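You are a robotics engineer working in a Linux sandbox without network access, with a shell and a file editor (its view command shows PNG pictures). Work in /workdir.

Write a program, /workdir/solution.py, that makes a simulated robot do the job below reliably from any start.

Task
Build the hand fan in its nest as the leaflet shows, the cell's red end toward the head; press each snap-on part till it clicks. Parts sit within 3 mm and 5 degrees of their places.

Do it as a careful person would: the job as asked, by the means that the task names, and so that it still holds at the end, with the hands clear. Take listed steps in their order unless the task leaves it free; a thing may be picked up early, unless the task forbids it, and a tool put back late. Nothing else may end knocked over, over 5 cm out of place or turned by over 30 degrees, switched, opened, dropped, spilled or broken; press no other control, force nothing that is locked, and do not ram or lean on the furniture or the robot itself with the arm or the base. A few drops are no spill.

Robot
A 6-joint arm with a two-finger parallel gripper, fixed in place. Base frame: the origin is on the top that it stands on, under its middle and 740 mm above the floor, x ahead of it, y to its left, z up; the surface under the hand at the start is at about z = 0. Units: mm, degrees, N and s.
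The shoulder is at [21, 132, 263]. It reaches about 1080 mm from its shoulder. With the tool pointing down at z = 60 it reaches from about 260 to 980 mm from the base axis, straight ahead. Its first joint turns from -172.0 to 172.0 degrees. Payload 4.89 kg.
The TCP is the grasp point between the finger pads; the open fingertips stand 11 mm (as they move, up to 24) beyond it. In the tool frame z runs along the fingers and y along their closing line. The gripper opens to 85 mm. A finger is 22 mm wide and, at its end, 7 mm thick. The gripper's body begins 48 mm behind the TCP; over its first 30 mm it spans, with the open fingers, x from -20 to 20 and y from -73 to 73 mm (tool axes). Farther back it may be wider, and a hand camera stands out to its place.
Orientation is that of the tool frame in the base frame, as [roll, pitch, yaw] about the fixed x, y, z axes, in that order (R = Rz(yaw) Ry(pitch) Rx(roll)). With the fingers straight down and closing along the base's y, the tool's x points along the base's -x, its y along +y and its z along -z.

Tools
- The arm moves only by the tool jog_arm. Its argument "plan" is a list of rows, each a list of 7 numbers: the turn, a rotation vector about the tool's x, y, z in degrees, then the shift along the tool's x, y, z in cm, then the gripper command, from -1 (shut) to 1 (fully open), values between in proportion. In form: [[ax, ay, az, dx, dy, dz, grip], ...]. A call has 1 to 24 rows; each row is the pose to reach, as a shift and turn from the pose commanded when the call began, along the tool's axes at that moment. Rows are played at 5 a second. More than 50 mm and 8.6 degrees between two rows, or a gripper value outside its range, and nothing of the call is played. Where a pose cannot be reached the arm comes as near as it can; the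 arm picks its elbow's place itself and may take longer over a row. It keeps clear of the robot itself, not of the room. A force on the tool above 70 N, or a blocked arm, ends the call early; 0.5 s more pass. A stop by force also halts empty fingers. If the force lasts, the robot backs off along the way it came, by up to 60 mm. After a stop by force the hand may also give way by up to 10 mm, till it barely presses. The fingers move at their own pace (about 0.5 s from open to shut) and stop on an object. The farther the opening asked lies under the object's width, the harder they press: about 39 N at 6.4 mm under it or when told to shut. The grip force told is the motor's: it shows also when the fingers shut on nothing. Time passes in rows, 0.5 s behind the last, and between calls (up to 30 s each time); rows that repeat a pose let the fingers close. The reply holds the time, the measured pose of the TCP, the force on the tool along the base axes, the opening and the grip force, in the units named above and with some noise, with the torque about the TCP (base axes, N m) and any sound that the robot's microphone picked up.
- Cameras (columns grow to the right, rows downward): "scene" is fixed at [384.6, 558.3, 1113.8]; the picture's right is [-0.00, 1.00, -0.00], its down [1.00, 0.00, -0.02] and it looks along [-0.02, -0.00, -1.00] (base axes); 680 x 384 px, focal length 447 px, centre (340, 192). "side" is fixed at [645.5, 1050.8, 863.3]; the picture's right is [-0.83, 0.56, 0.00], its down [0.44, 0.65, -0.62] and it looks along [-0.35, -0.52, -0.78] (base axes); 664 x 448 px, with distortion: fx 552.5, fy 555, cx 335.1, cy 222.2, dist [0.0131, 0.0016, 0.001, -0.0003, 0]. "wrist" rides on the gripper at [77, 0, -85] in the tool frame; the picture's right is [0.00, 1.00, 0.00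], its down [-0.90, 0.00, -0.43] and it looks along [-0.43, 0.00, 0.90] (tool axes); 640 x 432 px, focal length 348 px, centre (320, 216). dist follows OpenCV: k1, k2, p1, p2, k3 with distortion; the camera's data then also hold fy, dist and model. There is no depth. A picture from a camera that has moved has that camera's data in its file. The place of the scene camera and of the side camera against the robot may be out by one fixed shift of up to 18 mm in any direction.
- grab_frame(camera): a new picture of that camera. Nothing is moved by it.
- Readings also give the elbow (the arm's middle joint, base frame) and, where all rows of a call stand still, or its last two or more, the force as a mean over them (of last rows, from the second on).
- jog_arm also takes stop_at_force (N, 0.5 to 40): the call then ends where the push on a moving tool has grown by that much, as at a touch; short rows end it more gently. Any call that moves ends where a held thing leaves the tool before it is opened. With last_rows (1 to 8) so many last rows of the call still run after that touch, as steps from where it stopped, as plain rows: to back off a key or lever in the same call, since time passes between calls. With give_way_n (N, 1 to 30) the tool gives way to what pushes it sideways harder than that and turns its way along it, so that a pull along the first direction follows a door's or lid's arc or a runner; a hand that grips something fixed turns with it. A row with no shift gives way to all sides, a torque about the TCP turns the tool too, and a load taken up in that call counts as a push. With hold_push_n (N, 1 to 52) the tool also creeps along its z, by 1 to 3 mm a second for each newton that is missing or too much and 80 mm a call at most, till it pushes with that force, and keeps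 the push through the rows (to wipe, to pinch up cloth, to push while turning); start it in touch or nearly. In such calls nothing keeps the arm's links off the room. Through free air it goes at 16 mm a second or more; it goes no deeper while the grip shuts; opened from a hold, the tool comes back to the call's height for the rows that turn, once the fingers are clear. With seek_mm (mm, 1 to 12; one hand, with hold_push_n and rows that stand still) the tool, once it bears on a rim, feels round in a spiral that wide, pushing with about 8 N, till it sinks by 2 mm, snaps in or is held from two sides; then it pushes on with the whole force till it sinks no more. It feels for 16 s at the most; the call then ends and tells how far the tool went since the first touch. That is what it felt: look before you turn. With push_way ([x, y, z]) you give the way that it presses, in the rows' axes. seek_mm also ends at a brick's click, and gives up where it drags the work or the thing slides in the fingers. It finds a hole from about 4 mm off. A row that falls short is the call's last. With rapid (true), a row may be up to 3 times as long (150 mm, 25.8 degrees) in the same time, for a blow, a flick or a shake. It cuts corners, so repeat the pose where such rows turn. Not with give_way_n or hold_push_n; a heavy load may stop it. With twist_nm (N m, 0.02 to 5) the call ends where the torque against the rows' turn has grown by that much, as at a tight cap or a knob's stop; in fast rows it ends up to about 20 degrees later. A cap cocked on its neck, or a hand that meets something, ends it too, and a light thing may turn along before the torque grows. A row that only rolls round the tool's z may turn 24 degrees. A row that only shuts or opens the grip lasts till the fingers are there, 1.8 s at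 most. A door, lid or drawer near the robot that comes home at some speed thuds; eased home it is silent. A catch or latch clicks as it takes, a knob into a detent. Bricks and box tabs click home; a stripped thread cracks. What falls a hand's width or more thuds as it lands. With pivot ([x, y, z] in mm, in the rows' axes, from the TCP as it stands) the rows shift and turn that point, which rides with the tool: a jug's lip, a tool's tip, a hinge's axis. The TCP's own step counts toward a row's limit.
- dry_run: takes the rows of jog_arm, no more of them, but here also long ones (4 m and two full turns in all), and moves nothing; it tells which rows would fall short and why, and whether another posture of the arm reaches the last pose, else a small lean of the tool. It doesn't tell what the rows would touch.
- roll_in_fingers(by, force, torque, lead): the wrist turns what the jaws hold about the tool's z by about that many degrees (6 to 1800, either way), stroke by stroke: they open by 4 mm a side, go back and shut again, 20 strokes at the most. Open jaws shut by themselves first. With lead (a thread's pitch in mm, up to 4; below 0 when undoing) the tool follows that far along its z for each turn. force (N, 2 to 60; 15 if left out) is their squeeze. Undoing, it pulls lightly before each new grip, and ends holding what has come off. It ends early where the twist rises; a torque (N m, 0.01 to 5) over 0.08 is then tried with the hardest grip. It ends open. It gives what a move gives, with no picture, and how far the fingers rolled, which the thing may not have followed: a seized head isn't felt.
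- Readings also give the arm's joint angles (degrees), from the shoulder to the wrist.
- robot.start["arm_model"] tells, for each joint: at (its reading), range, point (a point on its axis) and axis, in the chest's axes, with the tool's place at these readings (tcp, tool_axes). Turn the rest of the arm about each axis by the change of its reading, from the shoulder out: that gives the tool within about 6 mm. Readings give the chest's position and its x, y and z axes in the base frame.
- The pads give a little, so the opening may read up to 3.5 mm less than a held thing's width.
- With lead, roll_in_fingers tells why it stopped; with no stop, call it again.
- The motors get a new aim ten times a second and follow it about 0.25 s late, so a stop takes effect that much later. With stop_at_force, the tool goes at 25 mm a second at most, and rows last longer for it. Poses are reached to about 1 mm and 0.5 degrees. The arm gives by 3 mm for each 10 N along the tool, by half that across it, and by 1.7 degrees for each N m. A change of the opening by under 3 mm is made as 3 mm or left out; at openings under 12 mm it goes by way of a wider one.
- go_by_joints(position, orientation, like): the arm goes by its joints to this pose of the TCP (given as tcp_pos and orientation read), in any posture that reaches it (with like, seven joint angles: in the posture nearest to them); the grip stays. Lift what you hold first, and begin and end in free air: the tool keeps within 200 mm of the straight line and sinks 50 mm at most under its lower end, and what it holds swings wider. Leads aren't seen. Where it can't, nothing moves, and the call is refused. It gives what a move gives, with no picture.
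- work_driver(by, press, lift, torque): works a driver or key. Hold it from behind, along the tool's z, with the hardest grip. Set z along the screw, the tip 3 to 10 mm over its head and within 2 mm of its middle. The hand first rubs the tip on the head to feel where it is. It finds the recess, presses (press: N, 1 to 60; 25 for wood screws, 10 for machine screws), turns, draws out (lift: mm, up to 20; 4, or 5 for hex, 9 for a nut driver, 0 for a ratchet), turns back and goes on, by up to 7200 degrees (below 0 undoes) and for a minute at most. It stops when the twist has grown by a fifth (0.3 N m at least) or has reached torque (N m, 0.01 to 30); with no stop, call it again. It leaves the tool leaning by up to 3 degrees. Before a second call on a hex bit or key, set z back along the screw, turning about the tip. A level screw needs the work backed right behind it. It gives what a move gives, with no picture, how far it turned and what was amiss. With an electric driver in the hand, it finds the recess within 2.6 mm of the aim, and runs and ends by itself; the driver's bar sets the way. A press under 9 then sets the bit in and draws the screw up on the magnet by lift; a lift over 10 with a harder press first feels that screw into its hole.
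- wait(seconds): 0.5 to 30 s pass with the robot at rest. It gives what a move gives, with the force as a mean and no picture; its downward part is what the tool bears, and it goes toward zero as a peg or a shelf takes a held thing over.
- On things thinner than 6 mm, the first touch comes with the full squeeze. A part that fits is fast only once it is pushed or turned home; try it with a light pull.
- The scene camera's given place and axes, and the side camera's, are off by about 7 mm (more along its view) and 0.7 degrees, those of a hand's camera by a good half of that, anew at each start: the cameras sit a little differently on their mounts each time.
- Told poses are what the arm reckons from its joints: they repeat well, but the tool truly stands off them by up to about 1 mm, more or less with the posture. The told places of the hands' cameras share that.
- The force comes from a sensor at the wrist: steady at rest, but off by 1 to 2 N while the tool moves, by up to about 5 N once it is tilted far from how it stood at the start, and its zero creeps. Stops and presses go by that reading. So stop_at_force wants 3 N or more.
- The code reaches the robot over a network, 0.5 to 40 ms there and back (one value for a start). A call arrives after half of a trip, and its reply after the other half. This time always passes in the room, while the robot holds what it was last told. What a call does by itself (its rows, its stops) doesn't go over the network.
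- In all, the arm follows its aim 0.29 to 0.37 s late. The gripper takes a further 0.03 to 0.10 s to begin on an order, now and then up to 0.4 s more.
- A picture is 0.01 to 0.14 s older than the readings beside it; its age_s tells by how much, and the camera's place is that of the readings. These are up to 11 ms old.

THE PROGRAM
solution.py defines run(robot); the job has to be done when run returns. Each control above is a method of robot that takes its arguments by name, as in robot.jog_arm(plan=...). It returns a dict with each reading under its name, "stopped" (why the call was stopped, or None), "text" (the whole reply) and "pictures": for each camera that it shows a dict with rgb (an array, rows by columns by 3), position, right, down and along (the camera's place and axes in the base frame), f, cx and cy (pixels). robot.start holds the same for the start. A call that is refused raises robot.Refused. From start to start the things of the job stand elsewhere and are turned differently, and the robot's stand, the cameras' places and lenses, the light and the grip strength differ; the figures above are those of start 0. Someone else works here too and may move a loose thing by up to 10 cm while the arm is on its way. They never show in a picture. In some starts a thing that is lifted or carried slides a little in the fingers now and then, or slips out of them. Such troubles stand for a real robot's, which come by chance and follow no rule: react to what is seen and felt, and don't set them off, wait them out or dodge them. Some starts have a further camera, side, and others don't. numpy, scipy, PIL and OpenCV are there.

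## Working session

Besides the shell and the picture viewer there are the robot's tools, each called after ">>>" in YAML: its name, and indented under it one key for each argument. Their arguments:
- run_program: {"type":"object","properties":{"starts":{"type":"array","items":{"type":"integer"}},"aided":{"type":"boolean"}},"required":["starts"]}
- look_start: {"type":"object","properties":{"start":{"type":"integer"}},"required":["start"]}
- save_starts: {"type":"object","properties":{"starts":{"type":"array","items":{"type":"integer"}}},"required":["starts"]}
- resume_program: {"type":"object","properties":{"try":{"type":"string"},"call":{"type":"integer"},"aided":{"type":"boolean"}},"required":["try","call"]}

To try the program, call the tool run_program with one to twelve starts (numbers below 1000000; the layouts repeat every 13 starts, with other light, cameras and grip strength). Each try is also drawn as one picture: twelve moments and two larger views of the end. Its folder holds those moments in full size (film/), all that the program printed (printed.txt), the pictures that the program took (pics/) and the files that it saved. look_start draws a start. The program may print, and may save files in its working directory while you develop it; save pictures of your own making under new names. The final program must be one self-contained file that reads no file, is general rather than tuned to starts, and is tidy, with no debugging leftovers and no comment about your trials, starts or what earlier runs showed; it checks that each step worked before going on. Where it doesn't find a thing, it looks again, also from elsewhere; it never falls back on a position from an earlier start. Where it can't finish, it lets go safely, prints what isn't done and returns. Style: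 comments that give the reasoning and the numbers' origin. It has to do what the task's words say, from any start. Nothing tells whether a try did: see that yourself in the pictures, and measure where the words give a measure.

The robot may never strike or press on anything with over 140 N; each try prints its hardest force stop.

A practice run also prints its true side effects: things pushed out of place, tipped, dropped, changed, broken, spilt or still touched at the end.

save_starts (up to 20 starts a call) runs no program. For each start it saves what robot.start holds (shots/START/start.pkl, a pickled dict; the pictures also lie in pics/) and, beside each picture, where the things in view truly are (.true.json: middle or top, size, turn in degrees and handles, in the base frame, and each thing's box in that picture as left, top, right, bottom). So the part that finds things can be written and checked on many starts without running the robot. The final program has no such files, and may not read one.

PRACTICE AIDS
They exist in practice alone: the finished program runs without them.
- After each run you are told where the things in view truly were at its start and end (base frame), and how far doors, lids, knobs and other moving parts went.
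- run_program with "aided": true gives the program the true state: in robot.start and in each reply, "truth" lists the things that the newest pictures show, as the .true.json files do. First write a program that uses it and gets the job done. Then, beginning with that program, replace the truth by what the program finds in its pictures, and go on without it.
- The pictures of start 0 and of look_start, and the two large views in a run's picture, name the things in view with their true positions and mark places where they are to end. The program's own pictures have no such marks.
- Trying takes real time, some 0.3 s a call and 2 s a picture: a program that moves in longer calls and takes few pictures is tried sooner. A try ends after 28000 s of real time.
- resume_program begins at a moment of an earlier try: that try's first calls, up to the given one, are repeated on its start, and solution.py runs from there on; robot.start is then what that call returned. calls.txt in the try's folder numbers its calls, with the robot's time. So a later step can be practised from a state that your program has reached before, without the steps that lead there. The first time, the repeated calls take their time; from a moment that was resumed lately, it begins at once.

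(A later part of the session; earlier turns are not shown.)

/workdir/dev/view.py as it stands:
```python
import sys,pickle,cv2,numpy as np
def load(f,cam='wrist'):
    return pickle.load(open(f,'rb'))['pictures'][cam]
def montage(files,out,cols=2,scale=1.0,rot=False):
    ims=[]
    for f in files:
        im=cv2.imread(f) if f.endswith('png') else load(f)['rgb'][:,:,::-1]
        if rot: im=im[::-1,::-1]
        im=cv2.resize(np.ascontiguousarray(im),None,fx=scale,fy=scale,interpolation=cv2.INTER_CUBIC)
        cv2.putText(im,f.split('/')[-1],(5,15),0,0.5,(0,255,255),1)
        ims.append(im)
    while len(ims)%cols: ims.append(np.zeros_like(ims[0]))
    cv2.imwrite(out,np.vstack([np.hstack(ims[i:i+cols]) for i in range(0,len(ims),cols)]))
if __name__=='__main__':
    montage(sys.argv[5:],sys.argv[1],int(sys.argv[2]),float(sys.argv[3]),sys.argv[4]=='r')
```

View /workdir/dev/m1.png

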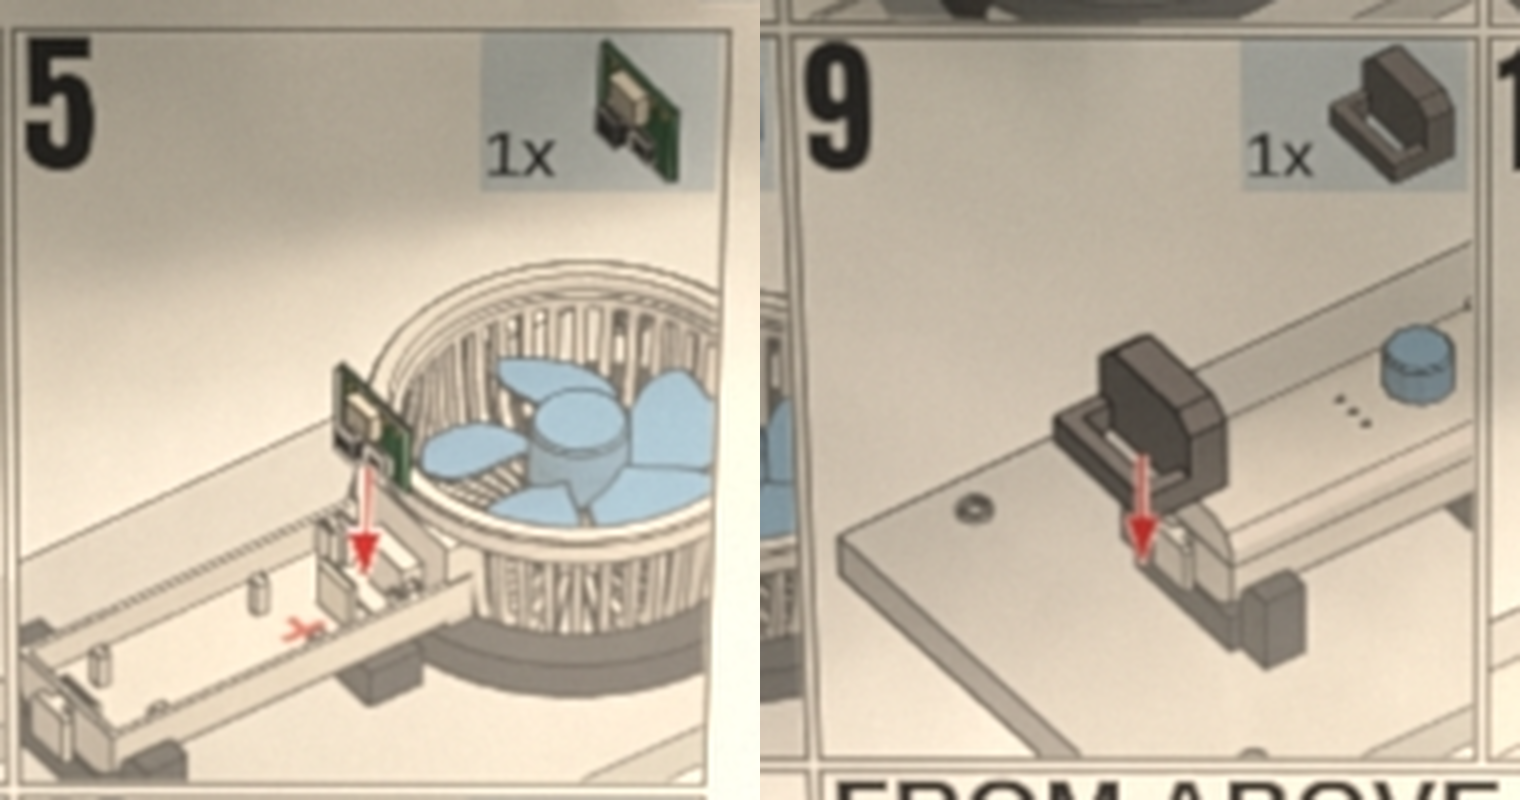

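View /workdir/dev/m2.png

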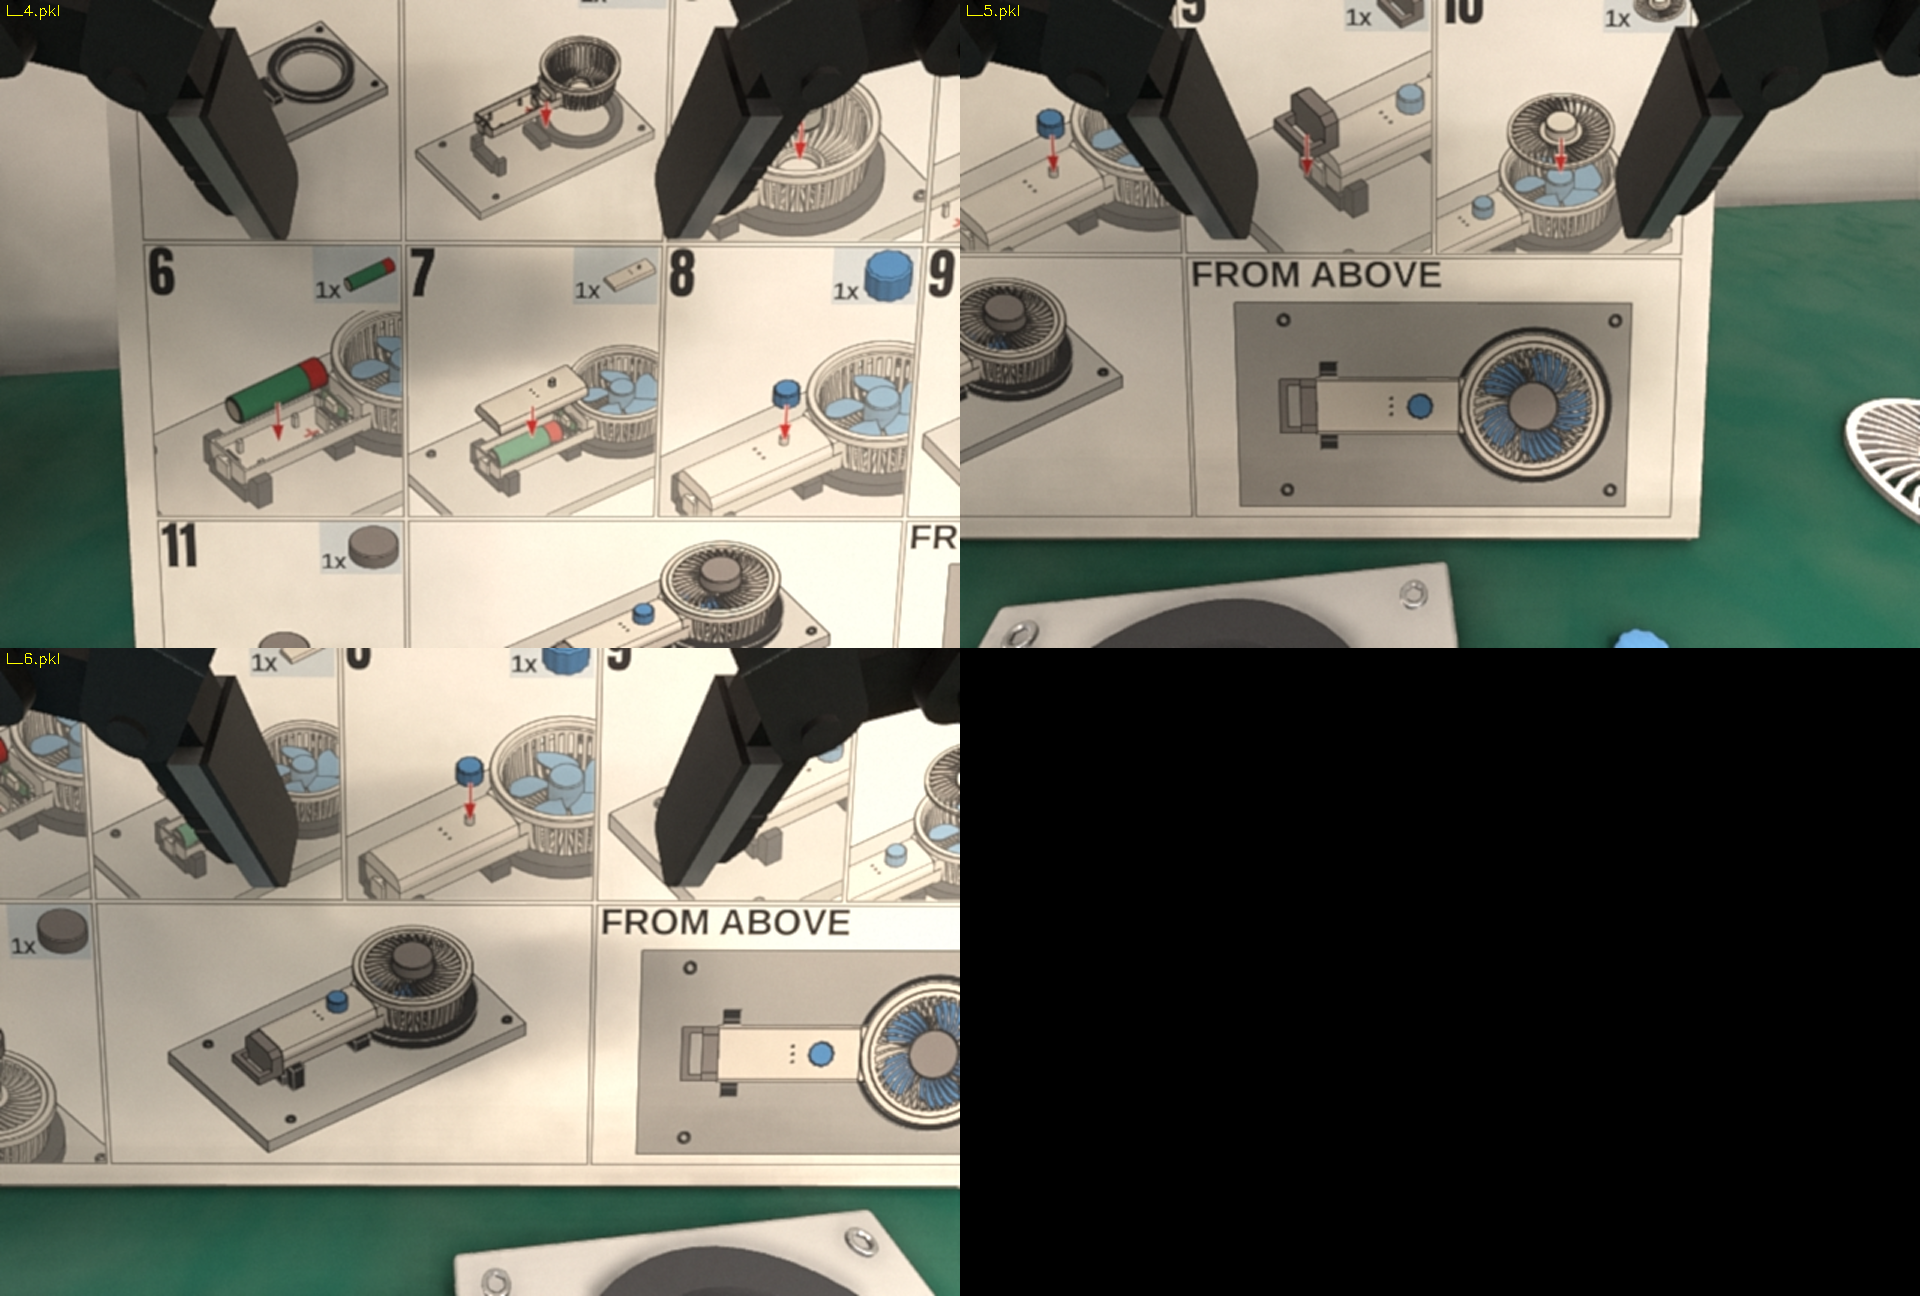

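View /workdir/runs/004_start2/film.png

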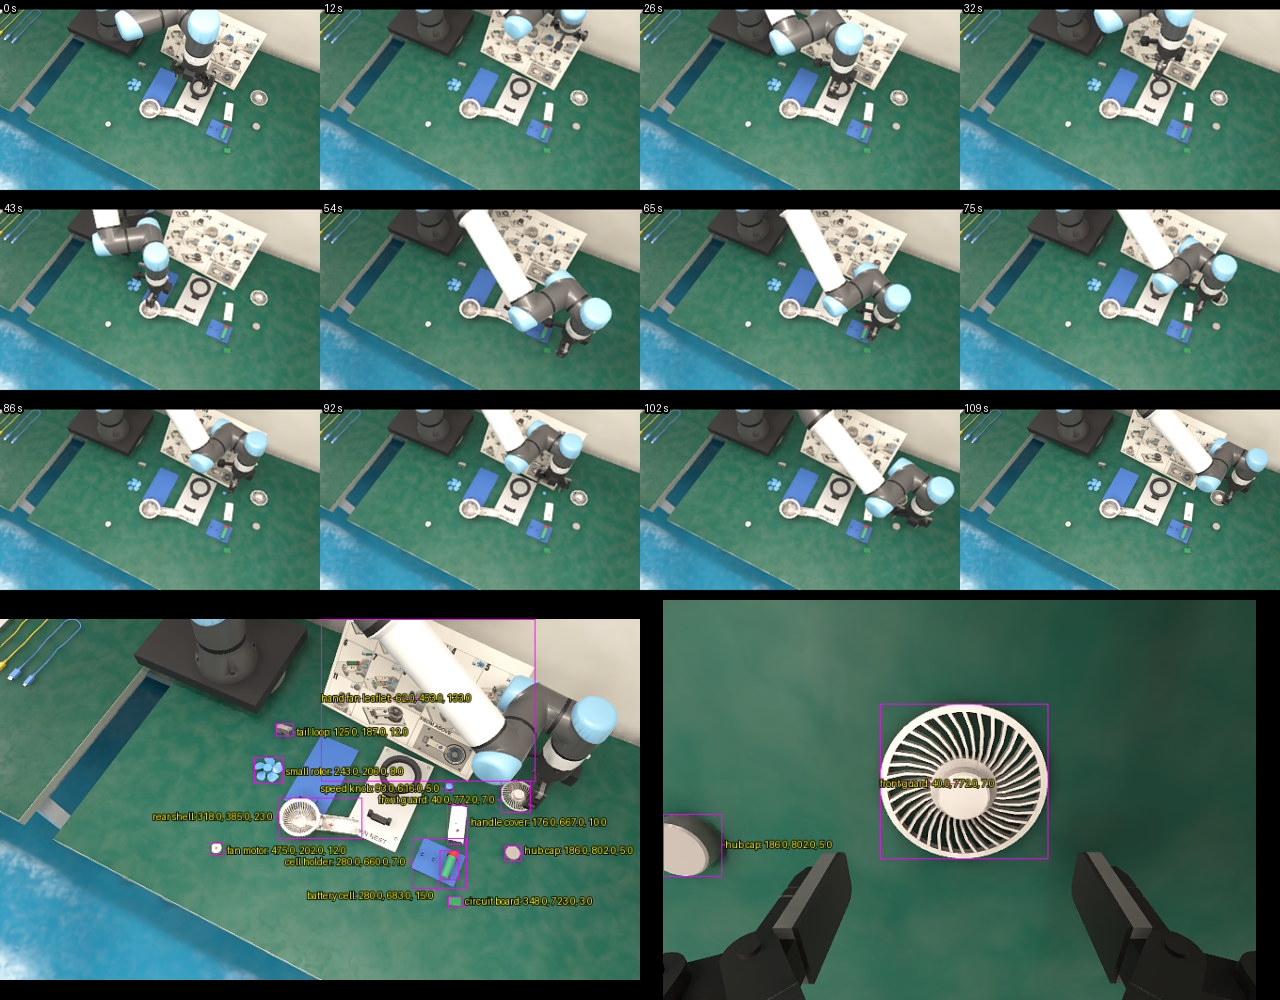

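```bash
cd /workdir
cat > dev/lib1.py <<'EOF'
import numpy as np, cv2, pickle, json, time
from scipy.spatial.transform import Rotation as Rot

UP = np.array([0., 0., 1.])
def unit(v):
    v = np.asarray(v, float); return v / np.linalg.norm(v)
def rpy(o): return Rot.from_euler('xyz', o, degrees=True).as_matrix()
def turn(axis, deg): return Rot.from_rotvec(unit(axis) * np.radians(deg)).as_matrix()
def heading(deg): return np.array([np.cos(np.radians(deg)), np.sin(np.radians(deg)), 0.])
def wrap(a): return (a + 180) % 360 - 180
def down(yaw): return rpy([180, 0, yaw])
def angle(A, B): return np.degrees(Rot.from_matrix(A.T @ B).magnitude())
CAM_T = np.array([77., 0, -85])
CAM_R = np.array([[0, 1, 0], [-0.9028, 0, -0.43], [-0.43, 0, 0.9028]]).T

class Kin:
    def __init__(s, start):
        m = start['arm_model']; keep = [0, 1, 3, 4, 5, 6]
        s.at = np.array(m['at'])[keep]; s.lim = np.array(m['range'])[keep]
        chest = np.array(start['chest position'], float)
        s.pts = np.array(m['point'])[keep] + chest; s.ax = np.array(m['axis'])[keep]
        s.tcp = np.array(m['tcp']) + chest; s.R0 = np.array(m['tool_axes']).T
    def fk(s, q):
        R = np.eye(3); t = np.zeros(3); P = []; A = []
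        for i in range(6):
            P.append(R @ s.pts[i] + t); A.append(R @ s.ax[i])
            Ri = turn(s.ax[i], q[i] - s.at[i])
            t = t + R @ (s.pts[i] - Ri @ s.pts[i]); R = R @ Ri
        return R @ s.tcp + t, R @ s.R0, np.array(P), np.array(A)
    def ik(s, p, R):
        w = p - 242.1 * R[:, 2] - s.pts[0]
        r = np.hypot(w[0], w[1])
        if r < 160: return None
        j1 = np.degrees(np.arctan2(w[1], w[0]) - np.arcsin(134.0 / r))
        e, n = heading(j1), heading(j1 + 90)
        a5 = np.cross(n, R[:, 2])
        if np.linalg.norm(a5) < 0.2: return None
        a5 = unit(a5)
        v = w + 100 * a5; x, z = v @ e, v[2]; d = np.hypot(x, z)
        c = (d * d - 425 ** 2 - 392 ** 2) / (2 * 425 * 392)
        if abs(c) > 1: return None
        j3 = np.degrees(np.arccos(c))
        j2 = np.degrees(np.arctan2(x, z) - np.arctan2(392 * np.sin(np.radians(j3)), 425 + 392 * c))
        j4 = j2 + j3 + np.degrees(np.arctan2(-a5[2], -a5 @ e))
        j5 = np.degrees(np.arccos(R[:, 2] @ n))
        j6 = np.degrees(np.arctan2(np.cross(a5, R[:, 0]) @ R[:, 2], a5 @ R[:, 0]))
        return np.array([j1, j2, j3, j4, j5, j6])
    def ok(s, q, m=3):
        return q is not None and np.all(q > s.lim[:, 0] + m) and np.all(q < s.lim[:, 1] - m)

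class Arm:
    def __init__(s, robot):
        s.r = robot; s.last = robot.start; s.k = Kin(robot.start)
        s.sync(); s.g = s.last['finger_gap'] / 42.5 - 1; s.g = min(1, s.g)
    def sync(s):
        s.p = np.array(s.last['tcp_pos'], float); s.R = rpy(s.last['orientation'])
    @property
    def mp(s): return np.array(s.last['tcp_pos'], float)
    @property
    def mR(s): return rpy(s.last['orientation'])
    def rows(s, poses, **kw):
        plan = []
        for p, R, g in poses:
            rv = Rot.from_matrix(s.R.T @ R).as_rotvec(degrees=True)
            d = s.R.T @ (np.asarray(p) - s.p) / 10
            plan.append([*map(float, rv), *map(float, d), float(g)])
        s.last = s.r.jog_arm(plan=plan, **kw)
        if s.last['stopped']:
            print('STOPPED', s.last['stopped']); s.sync()
        else:
            s.p, s.R = np.array(poses[-1][0], float), poses[-1][1]
            if np.linalg.norm(s.p - s.last['tcp_pos']) > 20 or angle(s.R, s.mR) > 4:
                print('SHORT', s.p, s.last['text']); s.sync()
        s.g = poses[-1][2]
        return s.last
    def play(s, P, **kw):
        i = 0
        while i < len(P):
            n = 1
            while n < 24 and i + n < len(P) and angle(s.R, P[i + n][1]) < 170: n += 1
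            r = s.rows(P[i:i + n], **kw); i += n
            if r['stopped']: break
        return r
    def line(s, p0, R0, p, R, g, step=45, astep=8):
        rv = Rot.from_matrix(R0.T @ R).as_rotvec()
        n = int(max(1, np.ceil(np.linalg.norm(p - p0) / step), np.ceil(np.degrees(np.linalg.norm(rv)) / astep)))
        return [(p0 + (p - p0) * k / n, R0 @ Rot.from_rotvec(rv * k / n).as_matrix(), g) for k in range(1, n + 1)]
    def move(s, p, R=None, g=None, step=45, astep=8, hold=0, **kw):
        p = np.array(p, float); R = s.R if R is None else R; g = s.g if g is None else g
        P = s.line(s.p, s.R, p, R, g, step, astep)
        return s.play(P + [P[-1]] * hold, **kw)
    def travel(s, p, R, z=150, g=None, hold=2):
        p = np.array(p, float); g = s.g if g is None else g
        a = np.array([*s.p[:2], max(z, s.p[2])]); b = np.array([*p[:2], max(z, p[2])])
        qa, qb = s.k.ik(a, s.R), s.k.ik(b, R)
        P = s.line(s.p, s.R, a, s.R, g) if a[2] > s.p[2] + 1 else []
        o = s.k.pts[0] * [1, 1, 0]
        def cyl(x): x = x - o; return np.array([np.hypot(x[0], x[1]), np.degrees(np.arctan2(x[1], x[0])), x[2]])
        ca, cb = cyl(a), cyl(b)
        for n in range(1, 200):
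            Q = []
            for k in range(1, n + 1):
                c = ca + (cb - ca) * k / n
                Q.append((o + c[0] * heading(c[1]) + c[2] * UP, s.k.fk(qa + (qb - qa) * k / n)[1] if k < n else R, g))
            Z = [(a, s.R, g)] + Q
            if all(np.linalg.norm(u[0] - v[0]) < 46 and angle(u[1], v[1]) < 8.2 for u, v in zip(Z, Z[1:])): break
        P += [(x, Rot.from_matrix(y).as_matrix(), g) for x, y, g in Q]
        if b[2] > p[2] + 0.01: P += s.line(b, R, p, R, g)
        return s.play(P + [P[-1]] * hold)
    def shot(s, name, cam='wrist'):
        r = s.r.grab_frame(camera=cam)
        r['tcp_pos'] = s.last['tcp_pos']; r['orientation'] = s.last['orientation']; r['finger_gap'] = s.last['finger_gap']; r['J'] = s.last['joint angles']
        pickle.dump(r, open(f'{name}.pkl', 'wb'))
        return r
    def say(s, tag=''):
        l = s.last
        print(tag, 't', l['time'], 'cmd', s.p.round(1), 'pos', l['tcp_pos'], l['orientation'], 'F', l['wrist_force'], 'T', l['ft_torque'], 'gap', l['finger_gap'], l['grip_force'], {k: v for k, v in l.items() if 'sound' in k or 'hear' in k})
EOF
python3 - <<'EOF'
import sys; sys.path.insert(0,'dev')
from lib1 import *
k=Kin(pickle.load(open('shots/2/start.pkl','rb')))
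for p,o,J in [([139.8, 431.8, 314.6],[-179.8, 29.4, -6.0],[47.9, -2.9, 0.0, 112.4, 91.2, 66.5, -129.9]),([80.2, 353.8, 133.5],[-179.8, 29.4, -6.0],[46.5, 1.3, 0.0, 141.3, 123.8, 67.0, -131.3]),([40.8, 784.6, 58.0],[-179.8, 0.2, -90.3],[81.6, 54.0, 0.0, 68.9, 123.1, 90.1, -8.1]),([253.7, 369.9, 321.5],[-178.6, 16.3, 48.5],[43.6, -1.3, 0.0, 107.0, 89.4, 90.0, 175.3])]:
    q=k.ik(np.array(p),rpy(o)); print(q.round(1),J,k.fk(q)[0].round(1),angle(k.fk(q)[1],rpy(o)))
for i in range(13):
    d=pickle.load(open(f'shots/{i}/start.pkl','rb')); k=Kin(d); print(k.pts[0],k.tcp-d['tcp_pos'])
EOF
```

```text
[  47.9   -2.9  112.4   91.3   66.5 -129.9] [47.9, -2.9, 0.0, 112.4, 91.2, 66.5, -129.9] [139.8 431.8 314.6] 0.005104576090055277
[  46.6    1.3  141.3  123.9   66.9 -131.2] [46.5, 1.3, 0.0, 141.3, 123.8, 67.0, -131.3] [ 80.2 353.8 133.5] 0.005087649507267159
[ 81.6  54.   69.  123.2  90.2  -8.1] [81.6, 54.0, 0.0, 68.9, 123.1, 90.1, -8.1] [ 40.9 784.7  58. ] 0.0045518564408557225
[ 43.7  -1.3 107.   89.3  90.  175.4] [43.6, -1.3, 0.0, 107.0, 89.4, 90.0, 175.3] [253.7 369.9 321.5] 0.004403234911919696
[ 5.880e+01 -1.000e-01  2.628e+02] [ 0.1 -0.4 -0.2]
[ 6.01e+01 -1.00e-01  2.63e+02] [1.00000000e-01 2.84217094e-14 2.00000000e-01]
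[ 6.020e+01 -2.000e-01  2.631e+02] [ 0.5 -0.4  0. ]
[ 59.9   0.  262.9] [0.  0.  0.1]
[ 58.9   0.  263.1] [-5.68434189e-14 -4.00000000e-01  3.00000000e-01]
[6.000e+01 1.000e-01 2.629e+02] [ 0.2 -0.2 -0.1]
[ 6.01e+01 -2.00e-01  2.63e+02] [ 0.1 -0.4  0.1]
[ 6.00e+01 -1.00e-01  2.63e+02] [ 0.3 -0.1 -0.1]
[5.980e+01 2.000e-01 2.629e+02] [-0.2  0.  -0.1]
[ 58.6   0.3 263.1] [ 0.3 -0.5  0.1]
[6.00e+01 1.00e-01 2.63e+02] [ 1.00000000e-01  5.68434189e-14 -2.00000000e-01]
[5.850e+01 2.000e-01 2.632e+02] [-0.2 -0.3  0.4]
[ 6.000e+01 -1.000e-01  2.631e+02] [ 0.1 -0.2  0.2]
```

```bash
cd /workdir && cat > dev/e3.py <<'EOF'
def run(robot):
    a = Arm(robot)
    s12 = robot.start['tcp_pos'][0] > 500
    if s12:
        T = {'shellh': ([335, -380], 42, -74), 'shellt': ([415, -357], 24, -74), 'motor': ([405, 45], 24, 0), 'cap': ([497, -528], 11, 0), 'cover': ([573, -470], 20, -18), 'holder': ([645, -335], 26, -32), 'nest': ([570, -215], 25, -45)}
    else:
        T = {'board': ([418, 398], 7, 79), 'rotor': ([437, 321], 16, 0), 'tail': ([315, 144], 24, -17), 'guard': ([211, 826], 13, 0), 'knob': ([235, 682], 10, 0)}
    for nme, (xy, h, yaw0) in T.items():
        c = np.array([*xy, 0.])
        ys = [yaw0 + d for d in (0, 90, 180, 270)]
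        ys = [y for y in ys if a.k.ok(a.k.ik(c + [0, 0, 50], down(y)), 8)]
        ys.sort(key=lambda y: a.k.ik(c + [0, 0, 50], down(y))[5])
        if a.last['joint angles'][-1] > 0: ys = ys[::-1]
        for y in ys:
            tag = int(round(y - yaw0))
            zt = max(h + 22, 62 if nme.startswith('shell') else 0) + (60 if nme == 'nest' else 0)
            R = down(y); p = c - heading(y) * 45 + UP * zt
            if a.k.ok(a.k.ik(p, R)) and np.hypot(p[0] - 60, p[1]) > 230:
                a.travel(p, R, z=zt + 40); a.shot(f'{nme}_{tag}_a')
            if nme in ('nest', 'knob', 'guard') and tag in (0, 90): continue
            if nme == 'nest': continue
            R = turn(heading(y + 90), 28) @ down(y); p = c + heading(y) * 5 + UP * zt
            if a.k.ok(a.k.ik(p, R)):
                a.travel(p, R, z=zt + 40); a.shot(f'{nme}_{tag}_b')
EOF
cat dev/lib1.py dev/e3.py > solution.py
```

```text
(no output)
```

>>> run_program:
  starts: [6,12]
  aided: true

```text
start 6: the program ran to its end; ended at 88 s after 56 calls; force stops 0; side effects: none; picture: runs/005_start6/film.png
truly, at the start (base frame, mm): rear shell middle [379.0, 543.0, 22.0], turned -60.0 degrees; circuit board middle [418.0, 398.0, 3.0], turned 79.0 degrees; fan motor middle [113.0, 437.0, 12.0], turned -13.0 degrees; small rotor middle [437.0, 321.0, 8.0], turned 3.0 degrees; battery cell middle [389.0, 730.0, 15.0], turned 55.0 degrees; handle cover middle [154.0, 691.0, 10.0], turned 67.0 degrees; speed knob middle [235.0, 682.0, 5.0], turned -47.0 degrees; tail loop middle [315.0, 144.0, 12.0], turned -17.0 degrees; front guard middle [211.0, 826.0, 6.0], turned -21.0 degrees; hub cap middle [514.0, 880.0, 5.0], turned -56.0 degrees; shell rest middle [249.0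, 380.0, 8.0], turned 90.0 degrees; cell holder middle [376.0, 711.0, 7.0], turned 55.0 degrees
truly, at the end (base frame, mm): rear shell middle [379.0, 543.0, 22.0], turned -60.0 degrees; circuit board middle [418.0, 398.0, 3.0], turned 79.0 degrees; fan motor middle [113.0, 437.0, 12.0], turned -13.0 degrees; small rotor middle [437.0, 321.0, 8.0], turned 3.0 degrees; battery cell middle [389.0, 730.0, 15.0], turned 55.0 degrees; handle cover middle [154.0, 691.0, 10.0], turned 67.0 degrees; speed knob middle [235.0, 682.0, 5.0], turned -47.0 degrees; tail loop middle [315.0, 144.0, 12.0], turned -17.0 degrees; front guard middle [211.0, 826.0, 6.0], turned -21.0 degrees; hub cap middle [514.0, 880.0, 5.0], turned -56.0 degrees; cell holder middle [376.0, 711.0, 7.0], turned 55.0 degrees; shell rest middle [249.0, 380.0, 8.0], turned 90.0 degrees; hand fan leaflet middle [-32.0, 546.0, 133.0], turned 88.0 degrees

start 12: the program ran to its end; ended at 142 s after 92 calls; force stops 0; side effects: none; picture: runs/005_start12/film.png
truly, at the start (base frame, mm): rear shell middle [378.0, -368.0, 18.0], turned -74.0 degrees; circuit board middle [753.0, -229.0, 3.0], turned 160.0 degrees; fan motor middle [405.0, 45.0, 12.0], turned 123.0 degrees; small rotor middle [254.0, 110.0, 8.0], turned 128.0 degrees; battery cell middle [657.0, -352.0, 15.0], turned -32.0 degrees; handle cover middle [573.0, -470.0, 10.0], turned -18.0 degrees; speed knob middle [878.0, -423.0, 5.0], turned -33.0 degrees; tail loop middle [207.0, -65.0, 12.0], turned -151.0 degrees; front guard middle [787.0, -516.0, 6.0], turned -164.0 degrees; hub cap middle [497.0, -528.0, 5.0], turned -147.0 degrees; hand fan leaflet middle [796.0, -23.0, 133.0], turned -47.0 degrees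; shell rest middle [446.0, -91.0, 8.0], turned -45.0 degrees
truly, at the end (base frame, mm): rear shell middle [378.0, -368.0, 18.0], turned -74.0 degrees; circuit board middle [753.0, -229.0, 3.0], turned 160.0 degrees; fan motor middle [405.0, 45.0, 12.0], turned 123.0 degrees; small rotor middle [254.0, 110.0, 8.0], turned 128.0 degrees; battery cell middle [657.0, -352.0, 15.0], turned -32.0 degrees; handle cover middle [573.0, -470.0, 10.0], turned -18.0 degrees; speed knob middle [878.0, -423.0, 5.0], turned -33.0 degrees; tail loop middle [207.0, -65.0, 12.0], turned -151.0 degrees; front guard middle [787.0, -516.0, 6.0], turned -164.0 degrees; hub cap middle [497.0, -528.0, 5.0], turned -147.0 degrees; cell holder middle [638.0, -340.0, 7.0], turned -32.0 degrees; shell rest middle [446.0, -91.0, 8.0], turned -45.0 degrees; hand fan leaflet middle [796.0, -23.0, 133.0], turned -47.0 degrees
```

```bash
cd /workdir && ls runs/005_start6/*.pkl runs/005_start12/*.pkl | xargs -n1 basename | tr '\n' ' '; cat runs/005_start*/printed.txt | head; cat >> dev/view.py <<'EOF'
def proj(c,P):
    d=np.atleast_2d(P)-c['position']
    z=d@c['along']
    return np.stack([c['cx']+c['f']*(d@c['right'])/z,c['cy']+c['f']*(d@c['down'])/z],-1)
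def crops(files,P,half,scale,out,cols=4,gamma=1.0):
    ims=[]
    for f in files:
        c=load(f); u=proj(c,np.array(P,float))[0]
        im=cv2.getRectSubPix(np.ascontiguousarray(c['rgb'][:,:,::-1]),(2*half,2*half),(float(round(u[0]))-.5,float(round(u[1]))-.5))
        im=cv2.resize(im,None,fx=scale,fy=scale,interpolation=cv2.INTER_CUBIC)
        im=(255*(im/255.)**gamma).astype(np.uint8)
        cv2.putText(im,f.split('/')[-1][:-4],(5,15),0,0.5,(0,255,255),1); ims.append(im)
    while len(ims)%cols: ims.append(np.zeros_like(ims[0]))
    cv2.imwrite(out,np.vstack([np.hstack(ims[i:i+cols]) for i in range(0,len(ims),cols)]))
EOF
python3 - <<'EOF'
import sys,glob; sys.path.insert(0,'dev')
from view import *
crops(sorted(glob.glob('runs/005_start6/board*.pkl')),[418,398,3],55,3.5,'dev/m1.png',gamma=0.7)
crops(sorted(glob.glob('runs/005_start6/rotor*.pkl')),[437,321,8],120,1.7,'dev/m2.png')
crops(sorted(glob.glob('runs/005_start6/tail*.pkl')),[315,144,12],80,2.5,'dev/m3.png',gamma=0.8)
EOF
```

```text
cap_0_a.pkl cap_0_b.pkl cap_180_a.pkl cap_180_b.pkl cap_270_a.pkl cap_270_b.pkl cap_90_a.pkl cap_90_b.pkl cover_0_a.pkl cover_0_b.pkl cover_180_a.pkl cover_180_b.pkl cover_270_a.pkl cover_270_b.pkl cover_90_a.pkl cover_90_b.pkl holder_180_a.pkl holder_180_b.pkl holder_270_a.pkl holder_270_b.pkl holder_90_a.pkl holder_90_b.pkl motor_0_a.pkl motor_0_b.pkl motor_180_a.pkl motor_270_a.pkl motor_270_b.pkl motor_90_a.pkl motor_90_b.pkl nest_180_a.pkl nest_270_a.pkl nest_90_a.pkl shellh_180_a.pkl shellh_180_b.pkl shellh_270_a.pkl shellh_270_b.pkl shellh_90_a.pkl shellh_90_b.pkl shellt_0_a.pkl shellt_0_b.pkl shellt_180_a.pkl shellt_180_b.pkl shellt_270_a.pkl shellt_270_b.pkl shellt_90_a.pkl shellt_90_b.pkl board_0_a.pkl board_0_b.pkl board_180_a.pkl board_180_b.pkl board_270_a.pkl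 board_270_b.pkl board_90_a.pkl board_90_b.pkl guard_0_a.pkl guard_180_a.pkl guard_180_b.pkl guard_270_a.pkl guard_270_b.pkl guard_90_a.pkl knob_0_a.pkl knob_180_a.pkl knob_180_b.pkl knob_270_a.pkl knob_270_b.pkl knob_90_a.pkl rotor_0_a.pkl rotor_0_b.pkl rotor_180_a.pkl rotor_180_b.pkl rotor_270_a.pkl rotor_270_b.pkl rotor_90_a.pkl rotor_90_b.pkl Traceback (most recent call last):
  File "<stdin>", line 5, in <module>
  File "/workdir/dev/view.py", line 29, in crops
    cv2.imwrite(out,np.vstack([np.hstack(ims[i:i+cols]) for i in range(0,len(ims),cols)]))
                    ~~~~~~~~~^^^^^^^^^^^^^^^^^^^^^^^^^^^^^^^^^^^^^^^^^^^^^^^^^^^^^^^^^^^^
    return _nx.concatenate(arrs, 0, dtype=dtype, casting=casting)
           ~~~~~~~~~~~~~~~^^^^^^^^^^^^^^^^^^^^^^^^^^^^^^^^^^^^^^^
ValueError: need at least one array to concatenate
```

View /workdir/dev/m1.png

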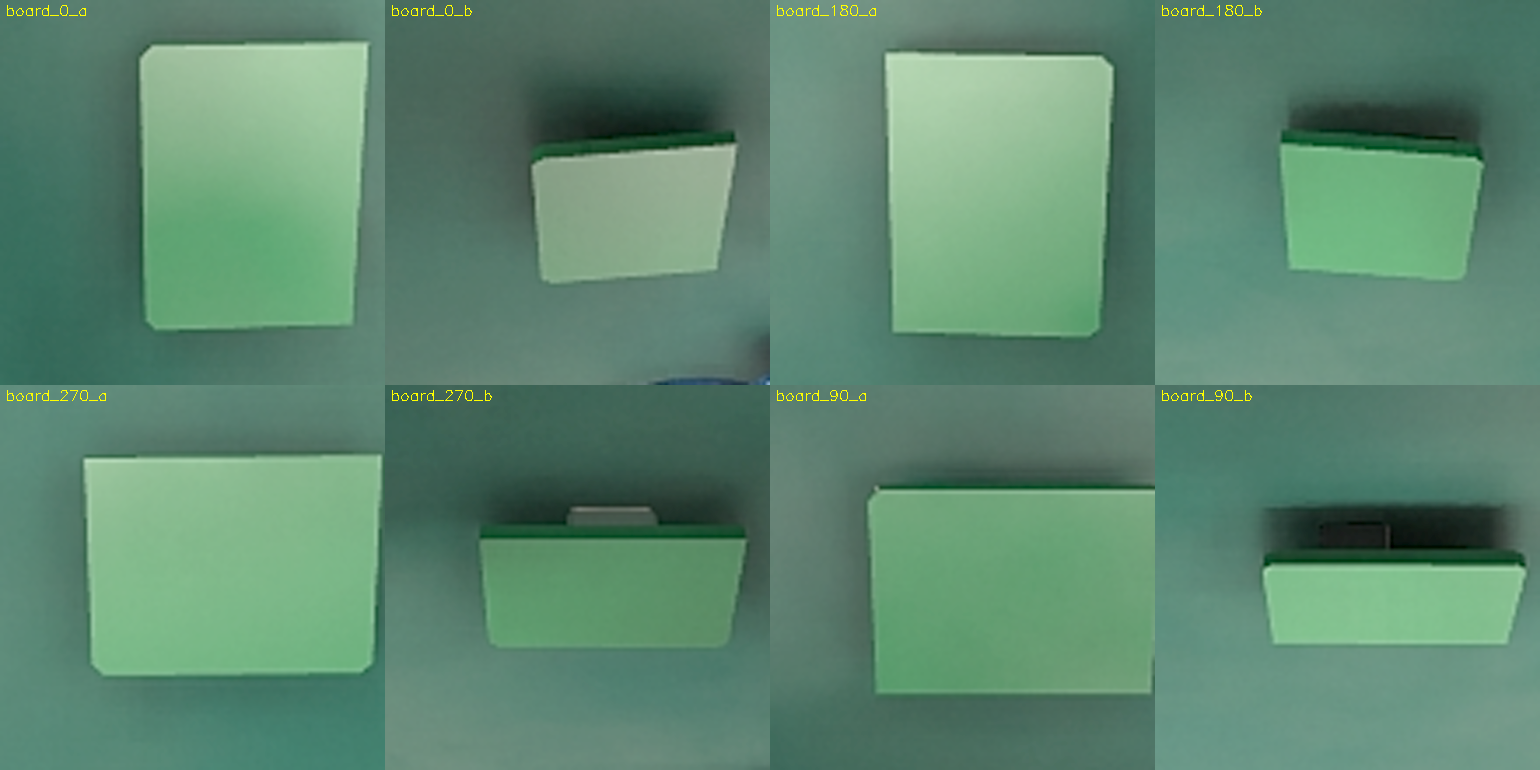

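View /workdir/dev/m2.png

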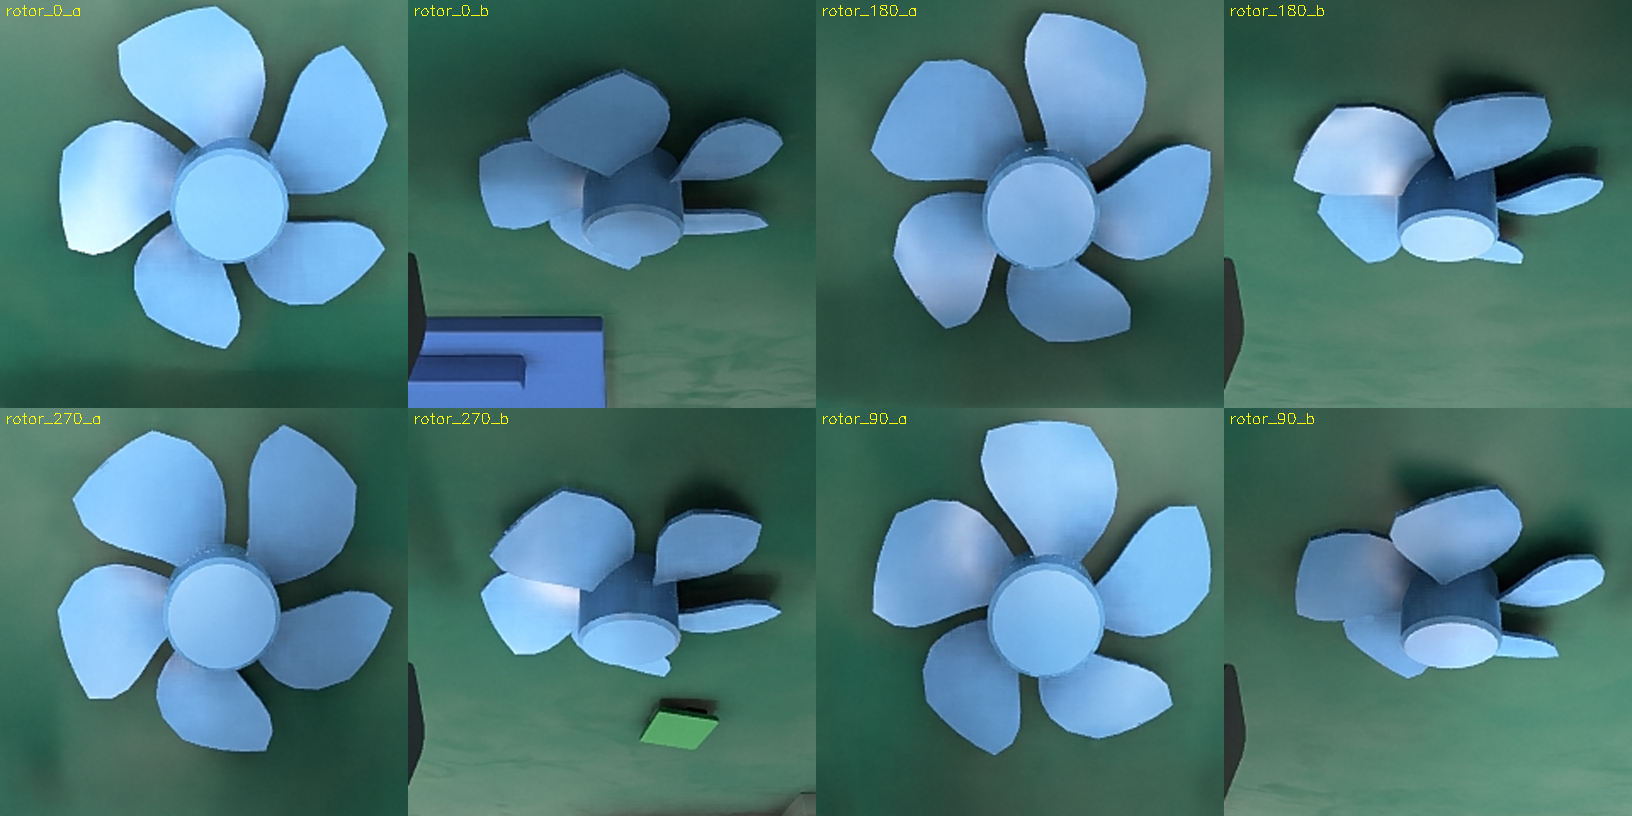

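View /workdir/dev/m3.png

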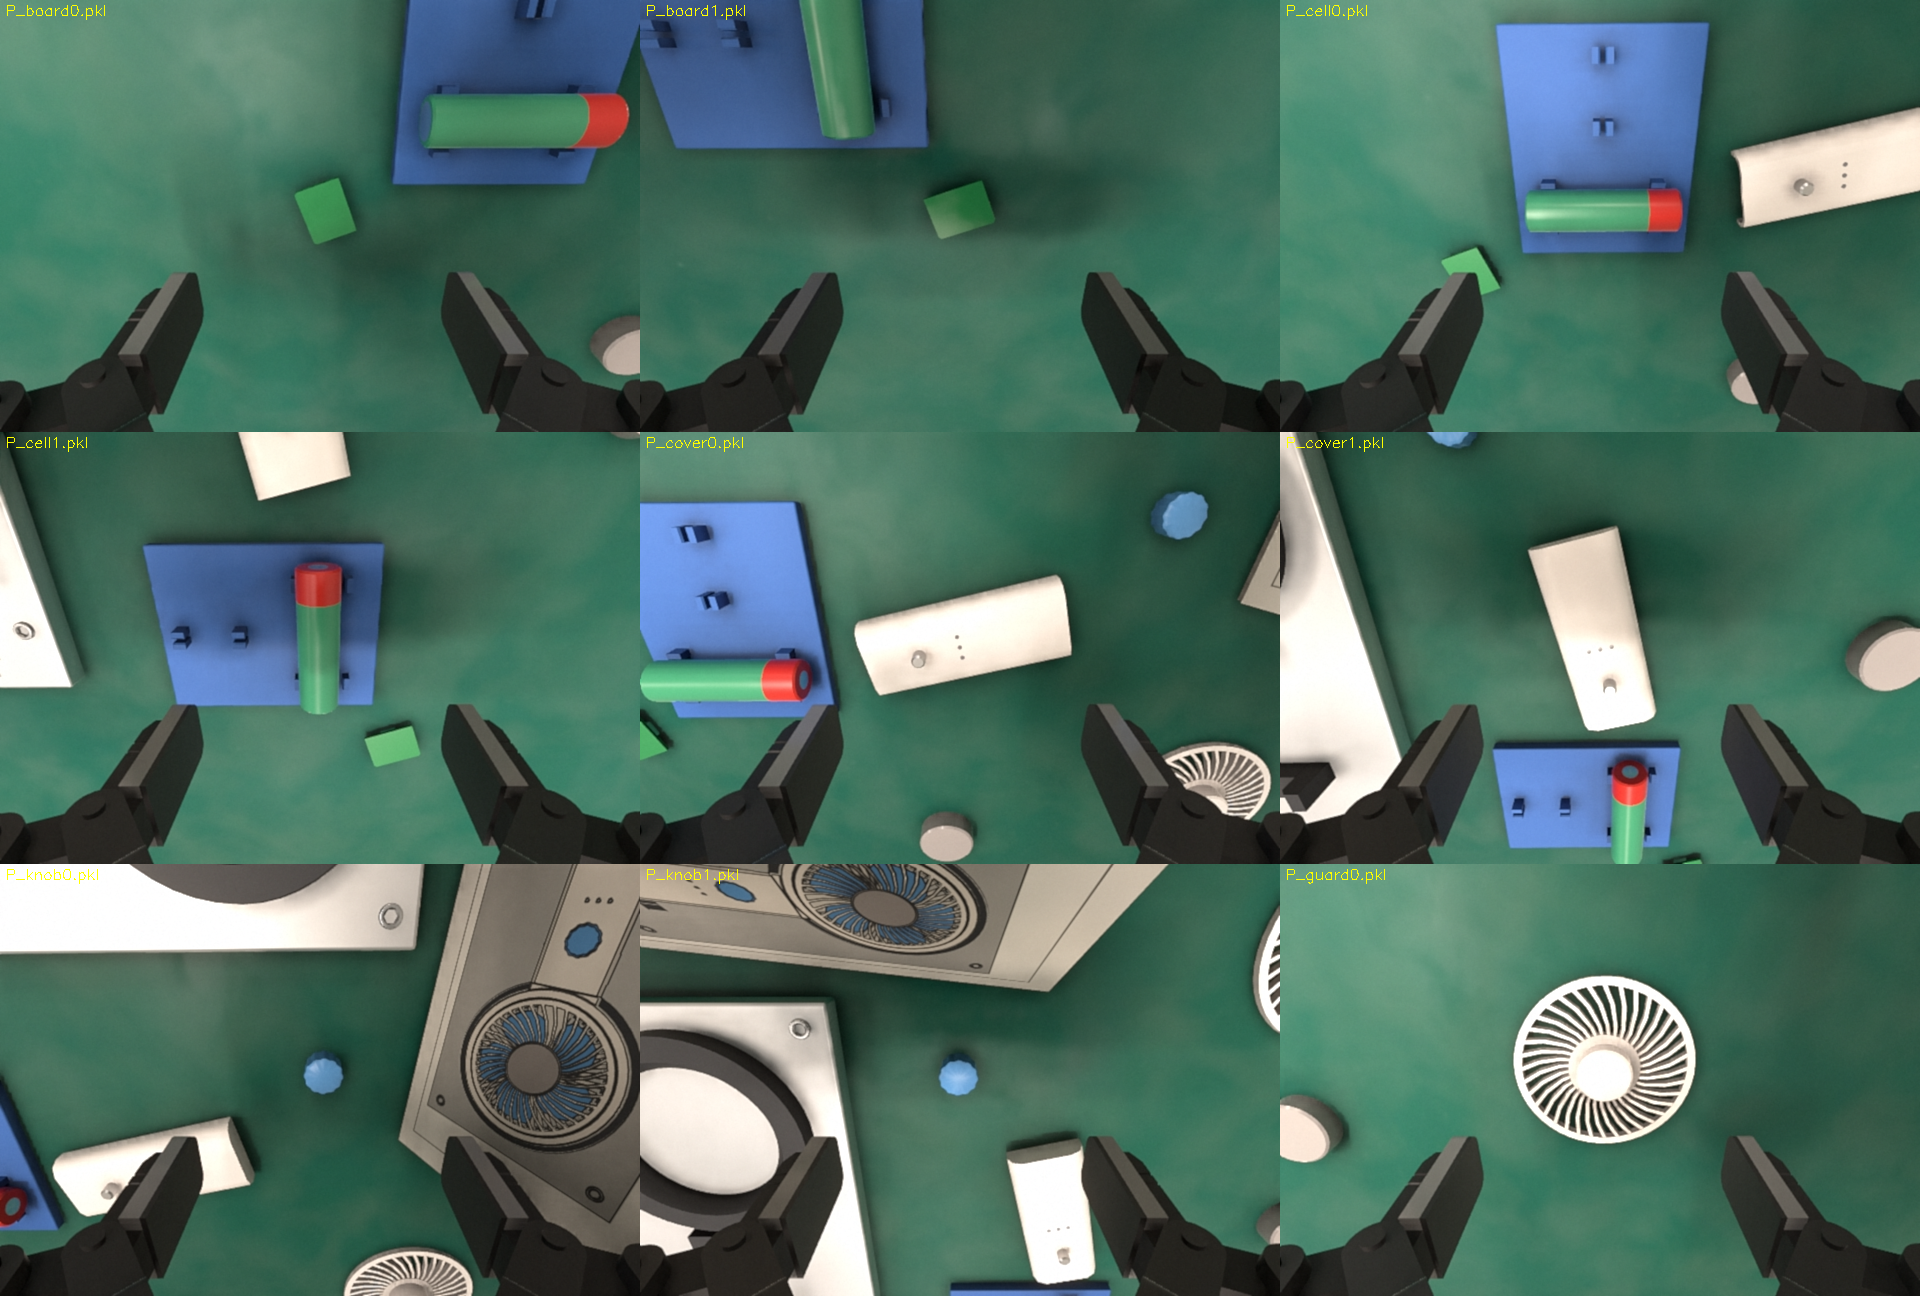

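```bash
cd /workdir && python3 - <<'EOF'
import sys,glob; sys.path.insert(0,'dev')
from view import *
g=lambda s:sorted(glob.glob(s))
crops(g('runs/005_start12/shellt*.pkl'),[415,-357,15],160,1.45,'dev/m1.png',gamma=1.8)
crops(g('runs/005_start12/shellh*.pkl'),[335,-380,25],170,1.5,'dev/m2.png',cols=3,gamma=1.8)
crops(g('runs/005_start12/holder*.pkl'),[638,-340,10],150,1.6,'dev/m3.png',cols=3)
EOF
```

```text
(no output)
```

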